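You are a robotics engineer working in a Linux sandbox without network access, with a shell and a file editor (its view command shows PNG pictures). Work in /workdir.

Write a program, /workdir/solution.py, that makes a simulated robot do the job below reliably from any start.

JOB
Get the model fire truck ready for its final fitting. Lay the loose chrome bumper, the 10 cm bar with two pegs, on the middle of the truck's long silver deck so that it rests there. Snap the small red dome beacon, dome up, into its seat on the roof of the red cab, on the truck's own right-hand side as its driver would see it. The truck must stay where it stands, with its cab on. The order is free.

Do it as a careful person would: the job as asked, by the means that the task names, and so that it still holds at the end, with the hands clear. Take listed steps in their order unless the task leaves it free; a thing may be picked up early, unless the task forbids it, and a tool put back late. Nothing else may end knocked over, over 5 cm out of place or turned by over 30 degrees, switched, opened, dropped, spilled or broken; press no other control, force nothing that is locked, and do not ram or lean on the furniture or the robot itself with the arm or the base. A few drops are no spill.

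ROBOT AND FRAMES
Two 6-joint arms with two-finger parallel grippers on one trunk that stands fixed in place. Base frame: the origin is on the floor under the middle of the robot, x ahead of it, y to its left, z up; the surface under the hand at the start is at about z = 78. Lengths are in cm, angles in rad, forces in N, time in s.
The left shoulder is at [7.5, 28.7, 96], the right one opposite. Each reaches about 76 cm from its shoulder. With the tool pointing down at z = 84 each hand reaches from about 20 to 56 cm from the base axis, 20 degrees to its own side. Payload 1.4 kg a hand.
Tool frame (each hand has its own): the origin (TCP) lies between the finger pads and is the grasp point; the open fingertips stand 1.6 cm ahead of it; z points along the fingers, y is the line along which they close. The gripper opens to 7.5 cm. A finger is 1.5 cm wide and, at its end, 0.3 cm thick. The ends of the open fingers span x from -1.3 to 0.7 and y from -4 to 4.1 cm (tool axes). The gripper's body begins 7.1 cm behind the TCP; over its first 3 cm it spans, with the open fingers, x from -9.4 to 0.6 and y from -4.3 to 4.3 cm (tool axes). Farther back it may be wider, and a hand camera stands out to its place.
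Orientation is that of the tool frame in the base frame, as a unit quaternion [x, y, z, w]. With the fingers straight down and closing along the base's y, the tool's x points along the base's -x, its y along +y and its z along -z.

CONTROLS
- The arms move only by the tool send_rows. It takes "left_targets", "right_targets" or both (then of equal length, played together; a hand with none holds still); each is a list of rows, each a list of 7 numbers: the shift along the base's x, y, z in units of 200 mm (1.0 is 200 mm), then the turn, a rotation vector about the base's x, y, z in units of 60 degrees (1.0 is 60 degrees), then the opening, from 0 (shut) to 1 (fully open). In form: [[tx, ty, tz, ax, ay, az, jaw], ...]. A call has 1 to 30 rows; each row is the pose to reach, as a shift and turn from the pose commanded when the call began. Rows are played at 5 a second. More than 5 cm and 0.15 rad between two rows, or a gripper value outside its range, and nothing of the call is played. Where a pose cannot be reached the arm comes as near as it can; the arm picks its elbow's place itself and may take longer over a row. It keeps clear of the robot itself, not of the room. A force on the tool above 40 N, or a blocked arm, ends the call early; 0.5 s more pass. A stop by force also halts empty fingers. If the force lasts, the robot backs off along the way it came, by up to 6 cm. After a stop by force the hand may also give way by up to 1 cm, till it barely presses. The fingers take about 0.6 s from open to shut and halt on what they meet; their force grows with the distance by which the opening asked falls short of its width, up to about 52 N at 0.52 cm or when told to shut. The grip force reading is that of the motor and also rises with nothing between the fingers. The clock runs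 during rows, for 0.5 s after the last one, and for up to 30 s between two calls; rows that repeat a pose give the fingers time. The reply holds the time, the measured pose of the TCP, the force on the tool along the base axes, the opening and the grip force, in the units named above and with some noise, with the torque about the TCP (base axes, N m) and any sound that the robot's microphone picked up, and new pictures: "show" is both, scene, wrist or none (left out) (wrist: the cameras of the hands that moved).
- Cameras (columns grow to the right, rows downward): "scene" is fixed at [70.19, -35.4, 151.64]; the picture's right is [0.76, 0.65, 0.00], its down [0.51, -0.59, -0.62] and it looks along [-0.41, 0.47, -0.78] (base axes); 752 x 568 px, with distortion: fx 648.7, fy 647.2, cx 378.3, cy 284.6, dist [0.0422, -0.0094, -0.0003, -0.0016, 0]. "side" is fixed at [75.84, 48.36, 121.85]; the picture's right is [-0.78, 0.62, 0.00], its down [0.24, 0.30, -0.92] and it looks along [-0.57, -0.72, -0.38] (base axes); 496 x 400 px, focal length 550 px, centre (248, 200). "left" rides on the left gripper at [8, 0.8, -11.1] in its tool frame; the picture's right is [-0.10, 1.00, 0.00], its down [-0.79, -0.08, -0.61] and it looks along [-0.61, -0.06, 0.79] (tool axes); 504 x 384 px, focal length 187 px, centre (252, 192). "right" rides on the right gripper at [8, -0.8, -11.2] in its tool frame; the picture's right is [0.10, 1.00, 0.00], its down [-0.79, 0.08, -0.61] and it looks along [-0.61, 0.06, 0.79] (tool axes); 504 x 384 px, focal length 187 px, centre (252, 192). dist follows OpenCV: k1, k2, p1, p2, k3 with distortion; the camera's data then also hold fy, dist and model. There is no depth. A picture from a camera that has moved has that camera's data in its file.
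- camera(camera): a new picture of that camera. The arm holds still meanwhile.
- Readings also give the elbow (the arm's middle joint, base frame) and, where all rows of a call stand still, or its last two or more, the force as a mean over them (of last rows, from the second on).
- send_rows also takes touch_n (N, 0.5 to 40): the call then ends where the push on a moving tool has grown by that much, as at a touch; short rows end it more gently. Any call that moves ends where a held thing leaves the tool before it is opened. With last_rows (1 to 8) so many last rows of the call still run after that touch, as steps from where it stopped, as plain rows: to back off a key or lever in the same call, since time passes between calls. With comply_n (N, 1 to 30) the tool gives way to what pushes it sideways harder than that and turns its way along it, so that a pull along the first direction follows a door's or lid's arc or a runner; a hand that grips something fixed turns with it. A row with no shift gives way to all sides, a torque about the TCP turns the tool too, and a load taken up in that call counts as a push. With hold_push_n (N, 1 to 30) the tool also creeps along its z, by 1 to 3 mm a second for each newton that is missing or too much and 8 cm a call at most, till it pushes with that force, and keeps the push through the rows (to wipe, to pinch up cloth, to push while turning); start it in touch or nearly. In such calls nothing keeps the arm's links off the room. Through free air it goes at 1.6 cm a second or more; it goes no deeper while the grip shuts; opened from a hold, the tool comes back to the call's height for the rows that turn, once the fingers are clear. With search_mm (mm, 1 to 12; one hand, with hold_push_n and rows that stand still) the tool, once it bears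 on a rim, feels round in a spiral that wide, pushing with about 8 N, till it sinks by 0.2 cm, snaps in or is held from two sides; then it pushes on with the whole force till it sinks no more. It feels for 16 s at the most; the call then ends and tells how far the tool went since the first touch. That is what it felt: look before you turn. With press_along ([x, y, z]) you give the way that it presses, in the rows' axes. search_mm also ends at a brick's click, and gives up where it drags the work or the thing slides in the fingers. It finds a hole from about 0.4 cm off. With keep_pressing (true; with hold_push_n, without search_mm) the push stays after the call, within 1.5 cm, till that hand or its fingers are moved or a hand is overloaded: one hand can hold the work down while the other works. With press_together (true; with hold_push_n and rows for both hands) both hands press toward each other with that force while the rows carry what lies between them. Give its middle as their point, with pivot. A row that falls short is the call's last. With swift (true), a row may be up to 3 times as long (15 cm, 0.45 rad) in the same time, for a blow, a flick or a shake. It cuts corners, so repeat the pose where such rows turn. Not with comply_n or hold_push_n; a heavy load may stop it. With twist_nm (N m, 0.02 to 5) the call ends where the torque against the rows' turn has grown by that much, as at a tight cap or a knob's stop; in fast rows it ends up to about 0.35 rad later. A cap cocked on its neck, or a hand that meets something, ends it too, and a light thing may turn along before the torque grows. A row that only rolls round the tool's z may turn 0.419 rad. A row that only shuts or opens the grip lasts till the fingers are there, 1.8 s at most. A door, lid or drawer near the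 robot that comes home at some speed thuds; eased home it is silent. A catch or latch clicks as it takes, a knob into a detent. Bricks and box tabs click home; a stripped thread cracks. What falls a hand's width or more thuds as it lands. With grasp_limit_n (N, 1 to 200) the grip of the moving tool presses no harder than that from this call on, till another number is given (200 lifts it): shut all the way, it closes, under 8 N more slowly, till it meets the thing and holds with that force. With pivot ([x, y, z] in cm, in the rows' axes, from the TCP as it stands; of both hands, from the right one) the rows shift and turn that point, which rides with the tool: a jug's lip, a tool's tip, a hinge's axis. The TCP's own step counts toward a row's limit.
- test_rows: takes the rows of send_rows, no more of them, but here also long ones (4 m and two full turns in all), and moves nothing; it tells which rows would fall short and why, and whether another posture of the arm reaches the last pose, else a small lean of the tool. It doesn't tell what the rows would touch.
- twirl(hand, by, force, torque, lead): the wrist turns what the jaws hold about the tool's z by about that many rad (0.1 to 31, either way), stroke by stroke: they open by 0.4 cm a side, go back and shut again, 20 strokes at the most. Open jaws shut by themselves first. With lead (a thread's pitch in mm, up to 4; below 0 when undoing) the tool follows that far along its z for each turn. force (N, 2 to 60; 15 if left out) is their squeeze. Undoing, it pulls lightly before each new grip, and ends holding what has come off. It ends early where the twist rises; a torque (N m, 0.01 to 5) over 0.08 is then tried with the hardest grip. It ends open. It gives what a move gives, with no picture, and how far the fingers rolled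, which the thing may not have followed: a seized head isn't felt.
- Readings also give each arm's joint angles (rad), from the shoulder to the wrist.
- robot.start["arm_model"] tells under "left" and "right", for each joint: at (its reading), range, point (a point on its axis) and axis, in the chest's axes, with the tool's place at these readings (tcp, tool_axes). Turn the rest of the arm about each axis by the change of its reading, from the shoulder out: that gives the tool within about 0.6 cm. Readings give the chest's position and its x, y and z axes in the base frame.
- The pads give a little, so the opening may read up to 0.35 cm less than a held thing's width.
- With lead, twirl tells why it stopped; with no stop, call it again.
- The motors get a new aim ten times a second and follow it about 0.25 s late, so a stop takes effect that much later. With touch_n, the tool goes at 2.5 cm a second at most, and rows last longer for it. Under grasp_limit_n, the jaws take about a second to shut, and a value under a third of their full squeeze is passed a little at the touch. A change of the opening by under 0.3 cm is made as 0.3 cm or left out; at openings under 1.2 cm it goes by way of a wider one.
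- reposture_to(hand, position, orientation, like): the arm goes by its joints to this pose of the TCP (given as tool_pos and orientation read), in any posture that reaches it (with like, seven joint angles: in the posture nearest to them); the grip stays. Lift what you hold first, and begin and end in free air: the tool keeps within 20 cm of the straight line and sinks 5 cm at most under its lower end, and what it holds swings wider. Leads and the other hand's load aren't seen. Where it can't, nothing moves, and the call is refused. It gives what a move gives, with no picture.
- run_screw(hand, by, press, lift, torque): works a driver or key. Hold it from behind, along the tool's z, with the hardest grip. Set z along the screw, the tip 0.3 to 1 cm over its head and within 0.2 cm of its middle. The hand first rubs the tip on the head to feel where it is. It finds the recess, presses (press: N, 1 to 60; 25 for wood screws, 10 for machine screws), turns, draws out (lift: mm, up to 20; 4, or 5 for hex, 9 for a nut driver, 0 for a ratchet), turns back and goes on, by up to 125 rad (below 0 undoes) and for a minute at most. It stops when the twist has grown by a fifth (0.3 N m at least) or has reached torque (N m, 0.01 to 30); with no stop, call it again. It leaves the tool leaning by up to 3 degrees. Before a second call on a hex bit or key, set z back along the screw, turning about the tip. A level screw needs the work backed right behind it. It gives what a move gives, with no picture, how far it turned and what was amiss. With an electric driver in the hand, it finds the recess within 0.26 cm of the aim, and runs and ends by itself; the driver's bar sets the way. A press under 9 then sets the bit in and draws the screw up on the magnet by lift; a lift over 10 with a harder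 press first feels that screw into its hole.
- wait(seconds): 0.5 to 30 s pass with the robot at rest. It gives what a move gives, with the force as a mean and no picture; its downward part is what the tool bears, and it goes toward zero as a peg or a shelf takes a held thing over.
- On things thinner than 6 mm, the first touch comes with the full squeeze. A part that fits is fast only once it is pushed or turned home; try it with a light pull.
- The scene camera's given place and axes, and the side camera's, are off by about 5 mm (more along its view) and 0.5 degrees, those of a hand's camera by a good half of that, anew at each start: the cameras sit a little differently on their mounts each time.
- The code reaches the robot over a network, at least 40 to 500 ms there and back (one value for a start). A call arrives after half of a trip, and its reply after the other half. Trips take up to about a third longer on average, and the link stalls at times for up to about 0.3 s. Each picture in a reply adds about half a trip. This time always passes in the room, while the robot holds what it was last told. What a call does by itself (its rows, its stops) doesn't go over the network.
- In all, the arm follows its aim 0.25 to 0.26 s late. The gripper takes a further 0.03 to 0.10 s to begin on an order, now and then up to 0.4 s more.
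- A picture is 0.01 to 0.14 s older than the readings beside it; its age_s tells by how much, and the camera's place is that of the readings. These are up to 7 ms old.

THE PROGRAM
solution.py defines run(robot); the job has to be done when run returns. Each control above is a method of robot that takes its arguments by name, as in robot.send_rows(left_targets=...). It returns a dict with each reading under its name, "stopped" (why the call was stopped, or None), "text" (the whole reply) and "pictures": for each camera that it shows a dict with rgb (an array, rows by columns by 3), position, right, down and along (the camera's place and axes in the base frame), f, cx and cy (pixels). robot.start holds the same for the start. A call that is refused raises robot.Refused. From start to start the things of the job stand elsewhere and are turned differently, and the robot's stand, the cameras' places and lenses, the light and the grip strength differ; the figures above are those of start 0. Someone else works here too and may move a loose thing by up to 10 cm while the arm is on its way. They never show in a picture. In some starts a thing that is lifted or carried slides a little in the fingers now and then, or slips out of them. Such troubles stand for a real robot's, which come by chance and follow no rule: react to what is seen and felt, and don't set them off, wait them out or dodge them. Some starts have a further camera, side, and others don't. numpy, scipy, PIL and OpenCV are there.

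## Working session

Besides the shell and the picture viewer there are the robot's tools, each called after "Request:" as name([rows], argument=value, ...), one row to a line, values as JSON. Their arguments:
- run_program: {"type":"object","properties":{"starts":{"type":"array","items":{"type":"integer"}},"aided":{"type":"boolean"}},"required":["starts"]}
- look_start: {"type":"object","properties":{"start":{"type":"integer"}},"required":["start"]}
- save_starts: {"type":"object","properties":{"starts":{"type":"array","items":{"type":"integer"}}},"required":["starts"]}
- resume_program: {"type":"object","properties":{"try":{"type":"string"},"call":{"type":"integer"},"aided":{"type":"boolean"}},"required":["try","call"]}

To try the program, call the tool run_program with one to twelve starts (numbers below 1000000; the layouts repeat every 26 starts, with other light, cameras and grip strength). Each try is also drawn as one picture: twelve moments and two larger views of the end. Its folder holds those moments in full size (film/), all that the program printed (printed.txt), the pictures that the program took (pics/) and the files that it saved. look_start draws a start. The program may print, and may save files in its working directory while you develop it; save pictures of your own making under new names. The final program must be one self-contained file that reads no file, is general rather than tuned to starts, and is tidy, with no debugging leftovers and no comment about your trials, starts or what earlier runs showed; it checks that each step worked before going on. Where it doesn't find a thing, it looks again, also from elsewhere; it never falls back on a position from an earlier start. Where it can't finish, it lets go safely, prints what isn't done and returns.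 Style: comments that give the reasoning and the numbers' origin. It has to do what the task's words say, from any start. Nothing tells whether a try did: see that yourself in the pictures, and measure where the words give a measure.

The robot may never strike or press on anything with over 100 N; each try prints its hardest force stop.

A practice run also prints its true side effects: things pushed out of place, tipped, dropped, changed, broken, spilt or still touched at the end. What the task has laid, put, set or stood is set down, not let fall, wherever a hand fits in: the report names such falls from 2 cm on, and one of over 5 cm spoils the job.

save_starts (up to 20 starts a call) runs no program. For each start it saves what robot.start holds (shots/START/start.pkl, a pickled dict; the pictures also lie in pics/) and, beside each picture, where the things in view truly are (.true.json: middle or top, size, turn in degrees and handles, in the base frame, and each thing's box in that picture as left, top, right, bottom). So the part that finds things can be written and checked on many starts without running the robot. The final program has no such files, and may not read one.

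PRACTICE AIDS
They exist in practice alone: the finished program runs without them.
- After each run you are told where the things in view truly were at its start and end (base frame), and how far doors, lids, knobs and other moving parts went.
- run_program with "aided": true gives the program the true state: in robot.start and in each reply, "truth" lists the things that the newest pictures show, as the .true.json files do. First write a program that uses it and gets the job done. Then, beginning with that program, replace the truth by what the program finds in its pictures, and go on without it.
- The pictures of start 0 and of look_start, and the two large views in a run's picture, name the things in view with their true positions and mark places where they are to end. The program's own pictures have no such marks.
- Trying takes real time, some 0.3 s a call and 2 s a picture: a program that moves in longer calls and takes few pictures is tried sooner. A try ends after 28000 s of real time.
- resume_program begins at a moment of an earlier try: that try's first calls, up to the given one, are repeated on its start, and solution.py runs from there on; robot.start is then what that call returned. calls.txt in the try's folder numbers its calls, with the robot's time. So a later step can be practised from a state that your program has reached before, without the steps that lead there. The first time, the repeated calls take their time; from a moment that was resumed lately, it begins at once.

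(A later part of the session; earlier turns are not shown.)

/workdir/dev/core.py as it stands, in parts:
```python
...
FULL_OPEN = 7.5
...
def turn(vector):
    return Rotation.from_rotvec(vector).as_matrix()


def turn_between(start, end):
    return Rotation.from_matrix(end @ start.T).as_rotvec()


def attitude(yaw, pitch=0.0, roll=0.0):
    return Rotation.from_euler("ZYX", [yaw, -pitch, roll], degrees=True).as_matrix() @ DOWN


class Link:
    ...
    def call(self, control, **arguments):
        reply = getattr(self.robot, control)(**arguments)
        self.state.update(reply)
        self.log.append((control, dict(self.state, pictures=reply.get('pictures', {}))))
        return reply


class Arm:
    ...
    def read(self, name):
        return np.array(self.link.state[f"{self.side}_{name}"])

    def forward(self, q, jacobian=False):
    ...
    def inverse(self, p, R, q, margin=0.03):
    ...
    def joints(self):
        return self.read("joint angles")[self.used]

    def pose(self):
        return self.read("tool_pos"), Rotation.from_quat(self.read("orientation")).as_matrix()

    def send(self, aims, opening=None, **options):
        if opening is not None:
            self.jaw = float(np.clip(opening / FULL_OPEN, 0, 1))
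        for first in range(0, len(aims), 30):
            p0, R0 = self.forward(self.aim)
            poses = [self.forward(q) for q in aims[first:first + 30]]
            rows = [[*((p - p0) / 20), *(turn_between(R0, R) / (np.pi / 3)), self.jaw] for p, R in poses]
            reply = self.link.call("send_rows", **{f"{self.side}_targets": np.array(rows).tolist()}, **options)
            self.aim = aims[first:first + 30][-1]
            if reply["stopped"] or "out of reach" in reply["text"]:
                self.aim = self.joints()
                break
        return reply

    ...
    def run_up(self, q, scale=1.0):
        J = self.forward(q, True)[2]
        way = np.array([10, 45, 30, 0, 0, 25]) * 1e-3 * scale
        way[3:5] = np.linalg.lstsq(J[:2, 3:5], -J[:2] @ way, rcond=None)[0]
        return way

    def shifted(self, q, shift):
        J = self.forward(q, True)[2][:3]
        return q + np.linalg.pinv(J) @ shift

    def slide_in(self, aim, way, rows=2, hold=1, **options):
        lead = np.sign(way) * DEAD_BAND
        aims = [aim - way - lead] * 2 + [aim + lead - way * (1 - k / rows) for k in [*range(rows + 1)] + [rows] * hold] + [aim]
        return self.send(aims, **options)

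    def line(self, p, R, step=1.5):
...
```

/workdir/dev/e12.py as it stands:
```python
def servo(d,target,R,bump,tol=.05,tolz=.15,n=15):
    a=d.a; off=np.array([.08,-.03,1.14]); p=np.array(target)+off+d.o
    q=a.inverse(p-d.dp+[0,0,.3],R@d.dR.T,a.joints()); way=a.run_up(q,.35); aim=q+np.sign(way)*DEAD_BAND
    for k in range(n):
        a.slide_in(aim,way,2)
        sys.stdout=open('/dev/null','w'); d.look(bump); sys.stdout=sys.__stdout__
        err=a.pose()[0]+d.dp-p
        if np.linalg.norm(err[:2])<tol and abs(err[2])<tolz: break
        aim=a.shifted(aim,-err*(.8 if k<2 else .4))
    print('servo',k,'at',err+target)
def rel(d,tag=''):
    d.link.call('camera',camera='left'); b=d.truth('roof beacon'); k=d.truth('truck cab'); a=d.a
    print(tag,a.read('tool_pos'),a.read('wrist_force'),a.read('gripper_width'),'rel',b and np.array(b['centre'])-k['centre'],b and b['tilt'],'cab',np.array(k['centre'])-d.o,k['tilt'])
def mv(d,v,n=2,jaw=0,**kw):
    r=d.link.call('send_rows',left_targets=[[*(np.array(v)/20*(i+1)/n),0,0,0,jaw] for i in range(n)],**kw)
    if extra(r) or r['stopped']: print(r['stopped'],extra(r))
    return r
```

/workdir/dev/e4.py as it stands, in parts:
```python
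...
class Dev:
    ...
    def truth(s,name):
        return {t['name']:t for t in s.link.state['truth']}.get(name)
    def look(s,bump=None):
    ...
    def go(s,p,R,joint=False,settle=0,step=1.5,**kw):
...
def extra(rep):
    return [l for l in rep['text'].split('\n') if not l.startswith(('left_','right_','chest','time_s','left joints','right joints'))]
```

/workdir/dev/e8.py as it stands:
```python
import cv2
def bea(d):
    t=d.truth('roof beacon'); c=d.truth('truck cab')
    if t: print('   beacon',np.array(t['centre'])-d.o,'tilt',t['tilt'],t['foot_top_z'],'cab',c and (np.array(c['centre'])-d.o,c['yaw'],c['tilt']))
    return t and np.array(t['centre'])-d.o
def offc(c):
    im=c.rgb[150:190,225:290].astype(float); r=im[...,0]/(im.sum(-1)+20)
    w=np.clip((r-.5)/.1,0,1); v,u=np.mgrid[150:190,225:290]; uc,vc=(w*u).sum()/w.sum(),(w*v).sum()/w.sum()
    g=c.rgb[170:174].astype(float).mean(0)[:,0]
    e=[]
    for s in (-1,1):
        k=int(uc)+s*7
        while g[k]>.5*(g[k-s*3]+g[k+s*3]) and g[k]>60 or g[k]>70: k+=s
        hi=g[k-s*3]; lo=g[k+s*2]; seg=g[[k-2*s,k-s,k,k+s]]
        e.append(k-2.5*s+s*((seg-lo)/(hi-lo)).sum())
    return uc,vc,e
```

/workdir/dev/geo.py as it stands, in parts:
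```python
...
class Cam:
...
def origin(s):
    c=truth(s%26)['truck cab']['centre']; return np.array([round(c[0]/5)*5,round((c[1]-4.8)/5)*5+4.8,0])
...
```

```bash
cd /workdir/dev; python3 - <<'E'
s=open('core.py').read()
s=s.replace('''        if opening is not None:
            self.jaw = float(np.clip(opening / FULL_OPEN, 0, 1))
        for first in range(0, len(aims), 30):
            p0, R0 = self.forward(self.aim)
            poses = [self.forward(q) for q in aims[first:first + 30]]
            rows = [[*((p - p0) / 20), *(turn_between(R0, R) / (np.pi / 3)), self.jaw] for p, R in poses]
''','''        jaws = np.broadcast_to(self.jaw if opening is None else np.divide(opening, FULL_OPEN), len(aims))
        self.jaw = jaws[-1]
        for first in range(0, len(aims), 30):
            p0, R0 = self.forward(self.aim)
            poses = [self.forward(q) for q in aims[first:first + 30]]
            rows = [[*((p - p0) / 20), *(turn_between(R0, R) / (np.pi / 3)), jaw] for (p, R), jaw in zip(poses, jaws[first:])]
''')
s=s.replace('''    def slide_in(self, aim, way, rows=2, hold=1, **options):''','''    def slide_in(self, aim, way, rows=3, hold=1, gaps=None, **options):''').replace('''+ [aim]
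        return self.send(aims, **options)''','''+ [aim]
        if gaps:
            return self.send(aims + [aim], [gaps[0]] * len(aims) + [gaps[1]], **options)
        return self.send(aims, **options)''')
open('core.py','w').write(s)
s=open('e8.py').read()
s=s[:s.index('def offc')]+'''def offc(c):
    im=c.rgb[150:190,225:290].astype(float); r=im[...,0]/(im.sum(-1)+20)
    w=np.clip((r-.5)/.1,0,1); v,u=np.mgrid[150:190,225:290]; uc,vc=(w*u).sum()/w.sum(),(w*v).sum()/w.sum()
    return uc,vc,[249.4,249.4]
'''
open('e8.py','w').write(s)
E
cat > e14.py <<'E'
def quiet(d,bump):
    sys.stdout=open('/dev/null','w'); c=d.look(bump); sys.stdout=sys.__stdout__; return c
def grab(d,H,R,B,tol=.025):
    a=d.a; tip=np.array([.35,0,1.6])
    p=B+[0,0,H]-R@tip+d.o-d.dp; Rc=R@d.dR.T
    q=a.inverse(p+[0,0,.3],Rc,a.joints()); way=a.run_up(q,.35); aim=q; gap=2.5
    for k in range(25):
        a.slide_in(aim,way,gaps=(2.5,gap)); c=geo.Cam(d.link.call('camera',camera='left')['pictures']['left'],d.o); uc,vc,e=offc(c); off=(uc-np.mean(e))*.077
        err=a.pose()[0]-p
        if abs(off)<tol and abs(err[2])<.08 and abs(err@R[:,0])<.15 and gap<2: break
        if abs(off)<.1 and k>0: gap=1.6
        step=-err-R[:,1]*(-err@R[:,1])+R[:,1]*np.clip(off,-.3,.3)
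        aim=a.shifted(aim,step*(.8 if k<2 else .4))
    p1=a.read('tool_pos')
    r=a.send([a.aim]*2,opening=0); print(k,'err',err,'uv %.1f %.1f'%(uc,vc),'off %.3f'%off,a.read('gripper_width'),a.read('grasp_force'),'drift',a.read('tool_pos')-p1,extra(r)); d.link.call('camera',camera='left'); return bea(d)
def run(robot):
    d=Dev(robot); a=d.a
    try:
        d.o=geo.origin(5); bump=np.array([11.8,-23,79]); a.jaw=2.5/7.5
        d.dp=np.array([0.04,-.08,.13]); d.dR=turn(np.radians([-2.34,-.77,-.57]))
        R=attitude(-90,10); B=np.array([12.15,-2.85,78.])
        for H in (.6,.6,.7,.5,.8,.6):
            grab(d,H,R,B); print('call',len(d.link.log))
            a.send([a.aim]*2,opening=2.5); d.link.call('camera',camera='left'); b=bea(d)
            if d.truth('roof beacon')['tilt']>5: break
    finally:
        pickle.dump(d.link.log,open('log.pkl','wb'))
E
cat core.py e4.py e8.py e12.py e14.py > ../solution.py
```

```text
(no output)
```

Request:
resume_program(try="007_start5", call=23, aided=true)

```text
start 5: the program ran to its end; ended at 121 s after 72 calls; force stops 0; side effects: none; picture: runs/029_start5/film.png
truly, at the start (base frame, cm): chrome bumper middle [51.8, -8.2, 79.4], turned 76.0 degrees; truck deck top [40.2, -3.8, 83.8], turned -90.0 degrees; truck cab middle [40.0, 14.8, 83.8], turned -90.0 degrees; boom rest middle [40.0, 7.3, 85.1], turned -90.0 degrees; front left wheel middle [35.8, 12.5, 80.1], turned to -0.0 degrees (shut 0.0, open 360.0); front right wheel middle [44.2, 12.5, 80.1], turned to -0.0 degrees (shut 0.0, open 360.0); model fire truck middle [39.9, -2.9, 82.1], turned -90.0 degrees; roof beacon middle [52.0, 12.0, 78.6], turned -90.0 degrees; rear left wheel middle [36.5, -15.4, 80.1], turned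 to -0.0 degrees (shut 0.0, open 360.0); rear right wheel middle [43.4, -15.4, 80.1], turned to -0.0 degrees (shut 0.0, open 360.0); wax tin middle [60.5, -43.0, 78.7], turned -90.0 degrees; dusting brush middle [55.7, -63.4, 78.5], turned -89.0 degrees; cement brush middle [59.5, -61.1, 78.3], turned -92.0 degrees; wide paint brush middle [63.0, -61.2, 78.4], turned -86.0 degrees
truly, at the end (base frame, cm): chrome bumper middle [51.8, -8.2, 79.4], turned 76.0 degrees; truck deck top [40.2, -3.8, 83.8], turned -90.0 degrees; truck cab middle [40.0, 14.8, 83.8], turned -90.0 degrees; roof beacon middle [49.9, 13.5, 78.5], turned -115.0 degrees; front right wheel middle [44.2, 12.5, 80.1], turned to -0.0 degrees (shut 0.0, open 360.0); boom rest middle [40.0, 7.3, 85.1], turned -90.0 degrees; front left wheel middle [35.8, 12.5, 80.1], turned to -0.0 degrees (shut 0.0, open 360.0); model fire truck middle [39.9, -2.9, 82.1], turned -90.0 degrees; rear right wheel middle [43.4, -15.4, 80.1], turned to -0.0 degrees (shut 0.0, open 360.0); rear left wheel middle [36.5, -15.4, 80.1], turned to -0.0 degrees (shut 0.0, open 360.0); model fire axe middle [83.1, -6.2, 78.4], turned -90.0 degrees; paper towel middle [88.3, 9.6, 78.3], its own corners [[77.6, 22.6, 78.3], [78.6, -4.1, 78.7], [99.0, -4.0, 78.3], [98.1, 23.5, 78.3]], 100% lying open; model fire axe middle [83.7, -6.9, 78.4], turned -90.0 degrees; tub lid middle [84.9, 30.5, 78.6], turned -90.0 degrees; paper towel middle [90.3, 10.6, 78.4], its own corners [[80.8, 24.3, 78.4], [79.3, -2.7, 78.4], [99.7, -3.6, 78.4], [101.0, 24.7, 78.3]], 100% lying open; model fire axe middle [85.2, -8.5, 78.4], turned -90.0 degrees
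truly, parts that move: front left wheel turns from 0 (shut) to 360 (open) degrees: -0 at the start, -0 to -0 on the way, -0 at the end; front right wheel turns from 0 (shut) to 360 (open) degrees: -0 at the start, -0 to -0 on the way, -0 at the end; rear left wheel turns from 0 (shut) to 360 (open) degrees: -0 at the start, -0 to -0 on the way, -0 at the end; rear right wheel turns from 0 (shut) to 360 (open) degrees: -0 at the start, -0 to -0 on the way, -0 at the end
7 err [0.01 0.02 0.02] uv 249.4 169.2 off 0.001 0.62 53.9 drift [0.01 0.   0.05] []
   beacon [12.  -2.8 78.6] tilt 1 [78.0, 79.2] cab (array([ 0. ,  0. , 83.8]), -90.0, 0)
call 18
   beacon [12.  -2.8 78.6] tilt 0 [78.0, 79.2] cab (array([ 0. ,  0. , 83.8]), -90.0, 0)
6 err [ 0.04 -0.01  0.02] uv 249.2 169.3 off -0.016 0.62 53.7 drift [0.01 0.   0.03] []
   beacon [12.  -2.8 78.6] tilt 2 [78.0, 79.2] cab (array([ 0. ,  0. , 83.8]), -90.0, 0)
call 36
   beacon [12.  -2.8 78.6] tilt 0 [78.0, 79.2] cab (array([ 0. ,  0. , 83.8]), -90.0, 0)
5 err [ 0.06 -0.02 -0.05] uv 249.2 168.7 off -0.014 0.61 53.8 drift [ 0.   -0.01  0.  ] []
   beacon [12.  -2.8 78.6] tilt 2 [78.0, 79.2] cab (array([ 0. ,  0. , 83.8]), -90.0, 0)
call 52
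   beacon [12.  -2.8 78.6] tilt 0 [78.0, 79.2] cab (array([ 0. ,  0. , 83.8]), -90.0, 0)
6 err [ 0.07 -0.    0.06] uv 249.4 170.0 off -0.001 0.64 53.9 drift [0.01 0.02 0.01] []
   beacon [12.  -2.8 78.6] tilt 1 [78.0, 79.2] cab (array([ 0. ,  0. , 83.8]), -90.0, 0)
call 70
   beacon [10.1 -1.3 78.5] tilt 114 [77.6, 79.3] cab (array([ 0. ,  0. , 83.8]), -90.0, 0)
```

```bash
cd /workdir/dev; python3 - <<'E'
s=open('e14.py').read()
open('e14.py','w').write(s[:s.index('def run(')])
E
cat > e15.py <<'E'
def run(robot):
    d=Dev(robot); a=d.a
    try:
        d.o=geo.origin(5); bump=np.array([11.8,-23,79]); a.jaw=0
        d.dp=np.array([0.04,-.08,.13]); d.dR=turn(np.radians([-2.34,-.77,-.57]))
        R=attitude(-90,10); B=np.array([12.15,-2.85,78.]); tip=np.array([.35,0,1.6])
        quiet(d,bump); off=a.pose()[0]+d.dp-d.o-[12,-2.8,78.6]; print('off',off)
        for P in ([12,-2.8,81],[8.5,-2.8,86.5],[6.5,-2,90.5],[2.6,.4,90.5],[2.6,.4,88.8]): d.go(P+off,R)
        d.look(bump); b=bea(d); print(a.pose()[0]+d.dp-d.o-b,len(d.link.log))
        q=a.joints(); way=a.run_up(q,.4); aim=q
        tgt=np.array([2.6,.4,88.3])
        for k in range(4):
            aim=a.shifted(aim,.7*(tgt-(a.pose()[0]+d.dp-d.o-off))); a.slide_in(aim,way); quiet(d,bump); print(a.pose()[0]+d.dp-d.o-off)
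        print('call',len(d.link.log))
        for k in range(12):
            a.slide_in(a.shifted(aim,[0,0,-.7]),way*1.6); quiet(d,bump); b=d.truth('roof beacon'); c=d.truth('truck cab')
            print(len(d.link.log),a.pose()[0]+d.dp-d.o-off,a.read('tool_pos')[2],a.read('wrist_force'),'rel',np.array(b['centre'])-c['centre'],b['tilt'],'cab',np.array(c['centre'])-d.o,c['tilt'],extra(d.link.log[-2][1]))
    finally:
        pickle.dump(d.link.log,open('log.pkl','wb'))
E
cat core.py e4.py e8.py e12.py e14.py e15.py > ../solution.py
```

```text
(no output)
```

Request:
resume_program(try="029_start5", call=41, aided=true)

```text
start 5: the program ran to its end; ended at 137 s after 39 calls; force stops 0; side effects: beacon is still touched; picture: runs/030_start5/film.png
truly, at the start (base frame, cm): chrome bumper middle [51.8, -8.2, 79.4], turned 76.0 degrees; truck deck top [40.2, -3.8, 83.8], turned -90.0 degrees; truck cab middle [40.0, 14.8, 83.8], turned -90.0 degrees; boom rest middle [40.0, 7.3, 85.1], turned -90.0 degrees; front left wheel middle [35.8, 12.5, 80.1], turned to -0.0 degrees (shut 0.0, open 360.0); front right wheel middle [44.2, 12.5, 80.1], turned to -0.0 degrees (shut 0.0, open 360.0); model fire truck middle [39.9, -2.9, 82.1], turned -90.0 degrees; roof beacon middle [52.0, 12.0, 78.6], turned -90.0 degrees; rear left wheel middle [36.5, -15.4, 80.1], turned to -0.0 degrees (shut 0.0, open 360.0); rear right wheel middle [43.4, -15.4, 80.1], turned to -0.0 degrees (shut 0.0, open 360.0); wax tin middle [60.5, -43.0, 78.7], turned -90.0 degrees; dusting brush middle [55.7, -63.4, 78.5], turned -89.0 degrees; cement brush middle [59.5, -61.1, 78.3], turned -92.0 degrees; wide paint brush middle [63.0, -61.2, 78.4], turned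 -86.0 degrees
truly, at the end (base frame, cm): chrome bumper middle [51.8, -8.2, 79.4], turned 76.0 degrees; truck deck top [40.2, -3.6, 83.8], turned -90.0 degrees; truck cab middle [40.0, 14.8, 83.8], turned -90.0 degrees; roof beacon middle [42.6, 15.2, 87.7], turned -90.0 degrees; boom rest middle [40.0, 7.5, 85.1], turned -90.0 degrees; front right wheel middle [44.2, 12.7, 80.1], turned to -5.8 degrees (shut 0.0, open 360.0); model fire truck middle [39.9, -2.7, 82.1], turned -90.0 degrees; rear right wheel middle [43.4, -15.2, 80.1], turned to -1.8 degrees (shut 0.0, open 360.0); rear left wheel middle [36.5, -15.2, 80.1], turned to -2.0 degrees (shut 0.0, open 360.0); wax tin middle [60.5, -43.0, 78.7], turned -90.0 degrees
truly, parts that move: front left wheel turns from 0 (shut) to 360 (open) degrees: -0 at the start, -0 to -0 on the way, -0 at the end; front right wheel turns from 0 (shut) to 360 (open) degrees: -0 at the start, -6.1 to -0 on the way, -5.8 at the end; rear left wheel turns from 0 (shut) to 360 (open) degrees: -0 at the start, -4.4 to -0 on the way, -2 at the end; rear right wheel turns from 0 (shut) to 360 (open) degrees: -0 at the start, -4.7 to -0 on the way, -1.8 at the end
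off [ 0.11 -0.23  1.71]
go [12.11 -3.03 82.71] err [-0.06 -0.02 -0.25] [ 0.04  0.14 -0.12] F [-4.5  2.2 -2.1] w 0.62 None []
go [ 8.61 -3.03 88.21] err [ 0.08 -0.05 -0.06] [ 0.2  -0.19 -0.18] F [ 6.  -1.6 -0.6] w 0.62 None []
go [ 6.61 -2.23 92.21] err [-0.04  0.06 -0.07] [ 0.36  0.14 -0.12] F [ 4.1 -1.7  0.3] w 0.62 None []
go [ 2.71  0.17 92.21] err [0.06 0.03 0.13] [-0.05 -0.1  -0.1 ] F [ 6.9 -3.7  1.4] w 0.62 None []
go [ 2.71  0.17 90.51] err [-0.01  0.05 -0.03] [-0.12 -0.32  0.25] F [ 0.2 -0.2  1.6] w 0.62 None []
   look q 0.95 dp [-0.03 -0.42  0.26] dR [-2.4  -0.8  -0.32] true tcp [ 2.71  0.   90.61]
   beacon [ 2.6  0.2 88.9] tilt 0 [88.3, 89.5] cab (array([ 0. ,  0. , 83.8]), -90.0, 0)
[ 0.11 -0.2   1.71] 7
[ 2.53  0.42 88.6 ]
[ 2.7   0.38 88.48]
[ 2.66  0.45 88.43]
[ 2.45  0.53 88.27]
call 15
17 [ 2.62  0.53 87.9 ] 89.4 [-3.9  2.3 -1.2] rel [2.6 0.3 4.1] 1 cab [ 0.   0.2 83.8] 0 []
19 [ 2.64  0.46 87.91] 89.39 [ 6.  -3.2  2.4] rel [2.6 0.4 4.1] 1 cab [ 0.   0.  83.8] 0 []
21 [ 2.59  0.5  87.72] 89.19 [-4.4  1.3 -0.3] rel [2.6 0.4 3.9] 1 cab [ 0.   0.1 83.8] 0 ['heard: snap']
23 [ 2.61  0.45 87.71] 89.19 [ 0.9 -0.3  0. ] rel [2.6 0.4 3.9] 1 cab [ 0.   0.  83.8] 0 []
25 [ 2.56  0.43 87.71] 89.19 [-3.3  1.  -1.5] rel [2.6 0.4 3.9] 1 cab [-0.1  0.  83.8] 0 []
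27 [ 2.59  0.46 87.7 ] 89.19 [ 2.  -0.9  0.7] rel [2.6 0.4 3.9] 1 cab [-0.1  0.  83.8] 0 []
29 [ 2.57  0.46 87.68] 89.19 [-3.2  0.7 -0.8] rel [2.6 0.4 3.9] 1 cab [-0.1  0.  83.8] 0 []
31 [ 2.65  0.44 87.7 ] 89.18 [-2.9  0.9  0.3] rel [2.6 0.3 3.9] 1 cab [ 0.   0.1 83.8] 0 []
33 [ 2.57  0.48 87.72] 89.19 [-2.6  0.1 -0.4] rel [2.6 0.4 3.9] 1 cab [-0.1  0.  83.8] 0 []
35 [ 2.68  0.48 87.73] 89.21 [ 0.8 -0.1 -0.2] rel [2.6 0.3 3.9] 1 cab [ 0.   0.1 83.8] 0 []
37 [ 2.61  0.41 87.74] 89.21 [1.6 0.1 0.9] rel [2.6 0.4 3.9] 1 cab [ 0.   0.  83.8] 0 []
39 [ 2.62  0.42 87.73] 89.2 [1.2 0.2 1.9] rel [2.6 0.4 3.9] 1 cab [ 0.   0.  83.8] 0 []
```

```bash
cd /workdir; cat runs/030*/printed.txt | head -16
```

```text
off [ 0.11 -0.23  1.71]
go [12.11 -3.03 82.71] err [-0.06 -0.02 -0.25] [ 0.04  0.14 -0.12] F [-4.5  2.2 -2.1] w 0.62 None []
go [ 8.61 -3.03 88.21] err [ 0.08 -0.05 -0.06] [ 0.2  -0.19 -0.18] F [ 6.  -1.6 -0.6] w 0.62 None []
go [ 6.61 -2.23 92.21] err [-0.04  0.06 -0.07] [ 0.36  0.14 -0.12] F [ 4.1 -1.7  0.3] w 0.62 None []
go [ 2.71  0.17 92.21] err [0.06 0.03 0.13] [-0.05 -0.1  -0.1 ] F [ 6.9 -3.7  1.4] w 0.62 None []
go [ 2.71  0.17 90.51] err [-0.01  0.05 -0.03] [-0.12 -0.32  0.25] F [ 0.2 -0.2  1.6] w 0.62 None []
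   look q 0.95 dp [-0.03 -0.42  0.26] dR [-2.4  -0.8  -0.32] true tcp [ 2.71  0.   90.61]
   beacon [ 2.6  0.2 88.9] tilt 0 [88.3, 89.5] cab (array([ 0. ,  0. , 83.8]), -90.0, 0)
[ 0.11 -0.2   1.71] 7
[ 2.53  0.42 88.6 ]
[ 2.7   0.38 88.48]
[ 2.66  0.45 88.43]
[ 2.45  0.53 88.27]
call 15
17 [ 2.62  0.53 87.9 ] 89.4 [-3.9  2.3 -1.2] rel [2.6 0.3 4.1] 1 cab [ 0.   0.2 83.8] 0 []
19 [ 2.64  0.46 87.91] 89.39 [ 6.  -3.2  2.4] rel [2.6 0.4 4.1] 1 cab [ 0.   0.  83.8] 0 []
```

```bash
cd /workdir/dev; cat > e15.py <<'E'
def run(robot):
    d=Dev(robot); a=d.a
    try:
        d.o=geo.origin(5); bump=np.array([11.8,-23,79]); a.jaw=0
        d.dp=np.array([-.03,-.42,.26]); d.dR=turn(np.radians([-2.4,-.8,-.32])); off=np.array([.11,-.2,1.71])
        q=a.joints(); way=a.run_up(q,.4); aim=q; sh=np.zeros(3); S=np.array([2.6,.4,88.35])
        for k in range(4):
            a.slide_in(aim,way); quiet(d,bump); aim=a.shifted(aim,(.7 if k<2 else .4)*(S-(a.pose()[0]+d.dp-d.o-off)))
        for k in range(40):
            r=.36-k*.009; t=k*2.4+PH; v=np.array([r*np.cos(t),r*np.sin(t),-.85])
            rep=a.slide_in(a.shifted(aim,v+sh),way*2,rows=4); quiet(d,bump); b=d.truth('roof beacon'); c=d.truth('truck cab'); sh[:2]=(np.array(c['centre'])-d.o)[:2]
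            print(k,v[:2],a.pose()[0]+d.dp-d.o-off-sh-[2.6,.4,0],'rel',np.array(b['centre'])-c['centre']-[2.6,.4,0],b['tilt'],'cab',sh[:2],c['tilt'],extra(rep))
            if 'snap' in rep['text']: break
    finally:
        pickle.dump(d.link.log,open('log.pkl','wb'))
PH=0
E
cat core.py e4.py e8.py e12.py e14.py e15.py > ../solution.py
```

```text
(no output)
```

Request:
resume_program(try="030_start5", call=48, aided=true)

```text
start 5: the program ran to its end; ended at 97 s after 14 calls; force stops 0; side effects: beacon is still touched; picture: runs/031_start5/film.png
truly, at the start (base frame, cm): chrome bumper middle [51.8, -8.2, 79.4], turned 76.0 degrees; truck deck top [40.2, -3.8, 83.8], turned -90.0 degrees; truck cab middle [40.0, 14.8, 83.8], turned -90.0 degrees; boom rest middle [40.0, 7.3, 85.1], turned -90.0 degrees; front left wheel middle [35.8, 12.5, 80.1], turned to -0.0 degrees (shut 0.0, open 360.0); front right wheel middle [44.2, 12.5, 80.1], turned to -0.0 degrees (shut 0.0, open 360.0); model fire truck middle [39.9, -2.9, 82.1], turned -90.0 degrees; roof beacon middle [52.0, 12.0, 78.6], turned -90.0 degrees; rear left wheel middle [36.5, -15.4, 80.1], turned to -0.0 degrees (shut 0.0, open 360.0); rear right wheel middle [43.4, -15.4, 80.1], turned to -0.0 degrees (shut 0.0, open 360.0); wax tin middle [60.5, -43.0, 78.7], turned -90.0 degrees; dusting brush middle [55.7, -63.4, 78.5], turned -89.0 degrees; cement brush middle [59.5, -61.1, 78.3], turned -92.0 degrees; wide paint brush middle [63.0, -61.2, 78.4], turned -86.0 degrees
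truly, at the end (base frame, cm): chrome bumper middle [51.8, -8.2, 79.4], turned 76.0 degrees; truck deck top [40.2, -3.6, 83.8], turned -90.0 degrees; truck cab middle [40.1, 14.8, 83.8], turned -91.0 degrees; roof beacon middle [42.7, 15.2, 87.7], turned -90.0 degrees; boom rest middle [40.0, 7.6, 85.1], turned -90.0 degrees; front right wheel middle [44.2, 12.7, 80.1], turned to -5.7 degrees (shut 0.0, open 360.0); model fire truck middle [39.9, -2.7, 82.1], turned -90.0 degrees; rear right wheel middle [43.4, -15.2, 80.1], turned to -5.5 degrees (shut 0.0, open 360.0); rear left wheel middle [36.5, -15.2, 80.1], turned to -5.2 degrees (shut 0.0, open 360.0); wax tin middle [60.5, -43.0, 78.7], turned -90.0 degrees
truly, parts that move: front left wheel turns from 0 (shut) to 360 (open) degrees: -0 at the start, -0 to -0 on the way, -0 at the end; front right wheel turns from 0 (shut) to 360 (open) degrees: -0 at the start, -5.7 to -0 on the way, -5.7 at the end; rear left wheel turns from 0 (shut) to 360 (open) degrees: -0 at the start, -5.2 to -0 on the way, -5.2 at the end; rear right wheel turns from 0 (shut) to 360 (open) degrees: -0 at the start, -5.5 to -0 on the way, -5.5 at the end
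0 [0.36 0.  ] [ 0.46  0.11 87.84] rel [ 0.4 -0.   4. ] 1 cab [0. 0.] 0 []
1 [-0.26  0.24] [-0.25  0.17 87.93] rel [-0.3  0.2  4.1] 1 cab [0.  0.2] 0 []
2 [ 0.03 -0.34] [ 0.1  -0.03 87.74] rel [ 0.  -0.   3.9] 1 cab [0.1 0. ] 0 ['heard: snap']
```

```bash
cd /workdir/dev; python3 - <<'E'
import cv2,numpy as np
fs=['028_left','029_left','030_right','031_right','034_right','036_right']
ims=[cv2.resize(cv2.imread(f'../runs/005_start0/pics/{f}.png'),None,fx=.66,fy=.66,interpolation=cv2.INTER_AREA) for f in fs]
cv2.imwrite('m.png',np.vstack([np.hstack(ims[:3]),np.hstack(ims[3:])]))
import geo
for s in range(26):
    T=geo.truth(s); b=T['chrome bumper']; o=geo.origin(s); print(s,o[:2],np.round(np.array(b['centre'])-o,1),b['yaw'],b['tilt'],b['foot_top_z'],end=' | ' if s%2==0 else '\n')
E
```

```text
0 [40.   4.8] [ 11.4 -14.9  79.4] 105.0 2 [78.0, 80.8] | 1 [45.   9.8] [ 11.3 -19.2  79.2] 9.0 0 [78.0, 80.5]
2 [40.   9.8] [ 12.1 -17.4  79.4] 147.0 3 [77.9, 80.8] | 3 [40.   9.8] [ 11.8 -15.6  79.4] -123.0 3 [77.9, 80.8]
4 [45.   9.8] [ 10.9 -34.6  79.2] 24.0 0 [78.0, 80.5] | 5 [40.  14.8] [ 11.8 -23.   79.4] 76.0 2 [78.0, 80.8]
6 [45.   9.8] [ 13.6 -36.4  79.3] -3.0 2 [78.0, 80.6] | 7 [45.  14.8] [ 11.9 -14.5  79.4] -93.0 2 [78.0, 80.8]
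8 [45.   9.8] [ 12.3 -15.   79.2] -8.0 0 [78.0, 80.5] | 9 [40.  14.8] [ 12.1 -26.8  79.4] 139.0 3 [77.9, 80.9]
10 [45.   9.8] [ 12.3 -19.8  79.3] 146.0 5 [77.8, 80.9] | 11 [40.  14.8] [ 11.5 -34.1  79.2] -30.0 0 [78.0, 80.5]
12 [45.   9.8] [  9.3 -32.8  79.2] 10.0 0 [78.0, 80.5] | 13 [40.   9.8] [ 10.1 -15.9  79.2] 161.0 0 [78.0, 80.5]
14 [45.   9.8] [ 11.1 -36.6  79.2] -155.0 0 [78.0, 80.5] | 15 [40.   4.8] [ 12.4 -18.1  79.3] 148.0 5 [77.8, 80.9]
16 [45.   9.8] [ 12.  -30.6  79.4] -149.0 3 [77.9, 80.8] | 17 [50.  14.8] [ 12.8 -27.1  79.2] 173.0 0 [78.0, 80.5]
18 [40.   9.8] [ 12.4 -30.3  79.4] 152.0 4 [77.9, 80.8] | 19 [40.   4.8] [ 11.6 -34.2  79.2] -173.0 0 [78.0, 80.5]
20 [45.  14.8] [ 11.6 -34.1  79.4] 124.0 2 [77.9, 80.8] | 21 [45.  14.8] [ 13.5 -30.   79.3] 5.0 2 [78.0, 80.6]
22 [45.   9.8] [ 11.7 -25.8  79.4] -63.0 3 [78.0, 80.9] | 23 [45.  14.8] [ 12.4 -34.6  79.2] 20.0 0 [78.0, 80.5]
24 [40.  14.8] [ 13.1 -31.3  79.3] -5.0 2 [78.0, 80.6] | 25 [40.   4.8] [ 11.7 -22.9  79.4] -110.0 2 [78.0, 80.8]
```

View /workdir/dev/m.png

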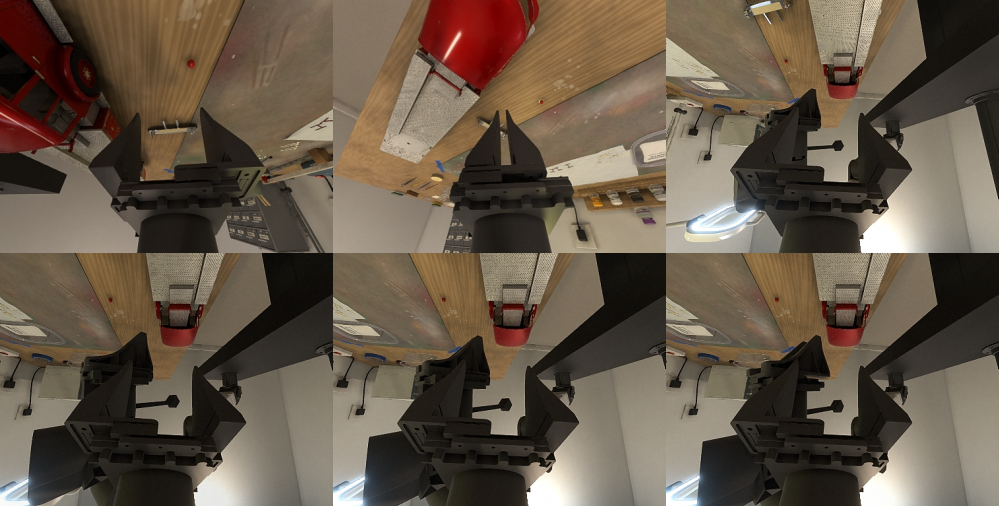

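```bash
cd /workdir; ls; ls dev; ls runs | tail -40; wc -l dev/*.py
```

```text
dev
pics
runs
shots
solution.py
start0
__pycache__
a.txt
b.txt
cams2_005_start0_left.pkl
cams2_015_start5_left.pkl
cams_004_start0.pkl
cams_005_start0.pkl
core.py
core_old.py
crop.py
e1.py
e10.py
e11.py
e12.py
e13.py
e14.py
e15.py
e2.py
e3.py
e4.py
e5.py
e6.py
e7.py
e8.py
e9.py
f1.py
g1.py
geo.py
kin.py
lg.py
lg2.py
list.py
m.png
m1.png
mont.py
o0.png
o1.png
o1.py
o2.png
o2.py
o3.py
o4.py
o5.py
o6.py
o7.py
o8.py
ortho.pkl
ortho2.pkl
p1.py
poses.py
t1.py
xlib.py
zoom.py
003_start8
004_start0
005_start0
006_start1
007_start5
008_start5
009_start5
010_start5
011_start5
012_start5
013_start5
014_start5
015_start5
016_start5
017_start5
018_start5
019_start5
020_start5
021_start5
022_start5
023_start5
024_start5
025_start5
026_start5
027_start5
028_start5
029_start5
030_start5
031_start5
  162 dev/core.py
  137 dev/core_old.py
   12 dev/crop.py
   19 dev/e1.py
   19 dev/e10.py
   12 dev/e11.py
   17 dev/e12.py
   10 dev/e13.py
   15 dev/e14.py
   16 dev/e15.py
   37 dev/e2.py
   23 dev/e3.py
   33 dev/e4.py
   17 dev/e5.py
   21 dev/e6.py
   21 dev/e7.py
    9 dev/e8.py
   16 dev/e9.py
   12 dev/f1.py
   10 dev/g1.py
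  125 dev/geo.py
   38 dev/kin.py
   11 dev/lg.py
    4 dev/lg2.py
    8 dev/list.py
   15 dev/mont.py
    6 dev/o1.py
   30 dev/o2.py
    7 dev/o3.py
   15 dev/o4.py
   10 dev/o5.py
   65 dev/o6.py
   10 dev/o7.py
   11 dev/o8.py
   34 dev/p1.py
   18 dev/poses.py
    7 dev/t1.py
   28 dev/xlib.py
    9 dev/zoom.py
 1069 total
```

```bash
cd /workdir/dev; cat core.py; cat e4.py
```

```text
import numpy as np
from scipy.spatial.transform import Rotation

DOWN = np.diag([-1.0, 1.0, -1.0])
FULL_OPEN = 7.5
DEAD_BAND = np.array([3, 13, 6, 5, 3, 6]) * 1e-3
RUN_UP = np.array([9, 12, 14, 14, 14, 20]) * 1e-3


def turn(vector):
    return Rotation.from_rotvec(vector).as_matrix()


def turn_between(start, end):
    return Rotation.from_matrix(end @ start.T).as_rotvec()


def attitude(yaw, pitch=0.0, roll=0.0):
    return Rotation.from_euler("ZYX", [yaw, -pitch, roll], degrees=True).as_matrix() @ DOWN


class Link:
    def __init__(self, robot):
        self.robot = robot
        self.state = dict(robot.start)
        self.log = []

    def call(self, control, **arguments):
        reply = getattr(self.robot, control)(**arguments)
        self.state.update(reply)
        self.log.append((control, dict(self.state, pictures=reply.get('pictures', {}))))
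        return reply


class Arm:
    def __init__(self, link, side):
        self.link, self.side = link, side
        model = link.state["arm_model"][side]
        chest = Rotation.from_matrix(np.transpose(link.state["chest axes"])).as_matrix()
        origin = np.array(link.state["chest position"])
        self.used = np.linalg.norm(model["axis"], axis=1) > 0.5
        self.rest = np.array(model["at"])[self.used]
        self.low, self.high = np.array(model["range"])[self.used].T
        self.points = np.array(model["point"])[self.used] @ chest.T + origin
        self.axes = np.array(model["axis"])[self.used] @ chest.T
        self.axes /= np.linalg.norm(self.axes, axis=1, keepdims=True)
        self.rest_tcp = chest @ model["tcp"] + origin
        self.rest_axes = Rotation.from_matrix(chest @ np.transpose(model["tool_axes"])).as_matrix()
        self.aim = self.joints()
        self.sense = self.bias = None
        self.jaw = 1.0

    def read(self, name):
        return np.array(self.link.state[f"{self.side}_{name}"])

    def forward(self, q, jacobian=False):
        steps = turn(self.axes * (q - self.rest)[:, None])
        R, t = np.eye(3), np.zeros(3)
        points, axes = np.empty((6, 3)), np.empty((6, 3))
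        for j in range(6):
            points[j], axes[j] = R @ self.points[j] + t, R @ self.axes[j]
            R = R @ steps[j]
            t = points[j] - R @ self.points[j]
        p, R = R @ self.rest_tcp + t, R @ self.rest_axes
        if jacobian:
            return p, R, np.vstack([np.cross(axes, p - points).T, 20 * axes.T])
        return p, R

    def inverse(self, p, R, q, margin=0.03):
        low, high = self.low + margin, self.high - margin
        low[2] = 0.30 + margin
        q = np.clip(q, low, high)
        for _ in range(25):
            p_now, R_now, J = self.forward(q, True)
            error = np.r_[p - p_now, 20 * turn_between(R_now, R)]
            if np.linalg.norm(error) < 0.002:
                return q
            step = np.linalg.solve(J.T @ J + 0.02 * np.eye(6), J.T @ error)
            q = np.clip(q + step / max(1, np.abs(step).max() / 0.4), low, high)
        return None

    def joints(self):
        return self.read("joint angles")[self.used]

    def pose(self):
        return self.read("tool_pos"), Rotation.from_quat(self.read("orientation")).as_matrix()

    def send(self, aims, opening=None, **options):
        jaws = np.broadcast_to(self.jaw if opening is None else np.divide(opening, FULL_OPEN), len(aims))
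        self.jaw = jaws[-1]
        for first in range(0, len(aims), 30):
            p0, R0 = self.forward(self.aim)
            poses = [self.forward(q) for q in aims[first:first + 30]]
            rows = [[*((p - p0) / 20), *(turn_between(R0, R) / (np.pi / 3)), jaw] for (p, R), jaw in zip(poses, jaws[first:])]
            reply = self.link.call("send_rows", **{f"{self.side}_targets": np.array(rows).tolist()}, **options)
            self.aim = aims[first:first + 30][-1]
            if reply["stopped"] or "out of reach" in reply["text"]:
                self.aim = self.joints()
                break
        return reply

    def with_lead(self, path):
        last = self.joints()
        lead, aims = self.aim - last, []
        for q in path:
            moving = np.abs(q - last) > 4e-4
            lead = np.where(moving, np.sign(q - last) * DEAD_BAND, lead)
            last = np.where(moving, q, last)
            aims.append(last + lead)
        return aims

    def follow(self, path, **options):
        before = self.joints()
        aims = self.with_lead(path + path[-1:])
        reply = self.send(aims, **options)
        q = self.joints()
        lead = np.clip(self.aim - q, -1.5 * DEAD_BAND, 1.5 * DEAD_BAND)
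        self.aim = q + np.where((np.abs(q - before) > 0.02) & (reply["stopped"] is None), aims[-1] - path[-1], lead)
        return reply

    def run_up(self, q, scale=1.0):
        J = self.forward(q, True)[2]
        way = np.array([10, 45, 30, 0, 0, 25]) * 1e-3 * scale
        way[3:5] = np.linalg.lstsq(J[:2, 3:5], -J[:2] @ way, rcond=None)[0]
        return way

    def shifted(self, q, shift):
        J = self.forward(q, True)[2][:3]
        return q + np.linalg.pinv(J) @ shift

    def slide_in(self, aim, way, rows=3, hold=1, gaps=None, **options):
        lead = np.sign(way) * DEAD_BAND
        aims = [aim - way - lead] * 2 + [aim + lead - way * (1 - k / rows) for k in [*range(rows + 1)] + [rows] * hold] + [aim]
        if gaps:
            return self.send(aims + [aim], [gaps[0]] * len(aims) + [gaps[1]], **options)
        return self.send(aims, **options)

    def line(self, p, R, step=1.5):
        q = self.joints()
        p0, R0 = self.forward(q)
        swing = turn_between(R0, R)
        n = int(max(1, np.ceil(np.linalg.norm(p - p0) / step), np.ceil(np.linalg.norm(swing) / 0.09)))
        path = []
        for k in range(1, n + 1):
            q = self.inverse(p0 + (p - p0) * k / n, turn(swing * k / n) @ R0, q, 0.0)
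            if q is None:
                return None
            path.append(q)
        return path

    def swing(self, goal):
        q = self.joints()
        n = int(np.ceil(np.abs(goal - q).max() / 0.02)) + 1
        fine = [q + (goal - q) * k / n for k in range(1, n + 1)]
        path, (p0, R0) = [], self.forward(q)
        for q in fine:
            p, R = self.forward(q)
            if np.linalg.norm(p - p0) > 2.0 or np.linalg.norm(turn_between(R0, R)) > 0.07 or q is fine[-1]:
                path.append(q)
                p0, R0 = p, R
        return path

import sys, pickle
sys.path.insert(0,'/workdir/dev')
import geo
np.set_printoptions(precision=2,suppress=True,linewidth=200)
class Dev:
    def __init__(s,robot,h='left'):
        s.link=Link(robot); s.a=Arm(s.link,h); s.h=h
        s.T,s.TM,_=pickle.load(open('/workdir/dev/ortho.pkl','rb'))
        s.dp=np.zeros(3); s.dR=np.eye(3); s.o=None
    def truth(s,name):
        return {t['name']:t for t in s.link.state['truth']}.get(name)
    def look(s,bump=None):
        rep=s.link.call('camera',camera=s.h); c=geo.Cam(rep['pictures'][s.h],s.o)
        p,R=s.a.pose(); p=p-s.o; mp=R.T@(c.p-p); mR=R.T@c.R
        c.R=R@s.dR@mR; c.p=p+s.dp+R@s.dR@mp
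        q=geo.hand_align(c,s.T,s.TM,bump)
        if q>.75:
            Rt=c.R@mR.T; s.dR=R.T@Rt; s.dp=c.p-Rt@mp-p
        print('   look q %.2f'%q,'dp',s.dp,'dR',np.degrees(Rotation.from_matrix(s.dR).as_rotvec()),'true tcp',p+s.dp)
        s.c=c; return c
    def go(s,p,R,joint=False,settle=0,step=1.5,**kw):
        p=np.array(p)+s.o-s.dp; R=R@s.dR.T
        for i in range(1+settle):
            path=None if joint and i==0 else s.a.line(p,R,step)
            if path is None:
                q=s.a.inverse(p,R,s.a.joints()); assert q is not None,'unreachable'
                path=s.a.swing(q)
            rep=s.a.follow(path,**kw); p1,R1=s.a.pose()
            print('go',p-s.o+s.dp,'err',p1-p,np.degrees(turn_between(R,R1)),'F',s.a.read('wrist_force'),'w',s.a.read('gripper_width'),rep['stopped'],extra(rep))
            if np.linalg.norm(p1-p)<.06 or rep['stopped']: break
        return rep
def extra(rep):
    return [l for l in rep['text'].split('\n') if not l.startswith(('left_','right_','chest','time_s','left joints','right joints'))]
```

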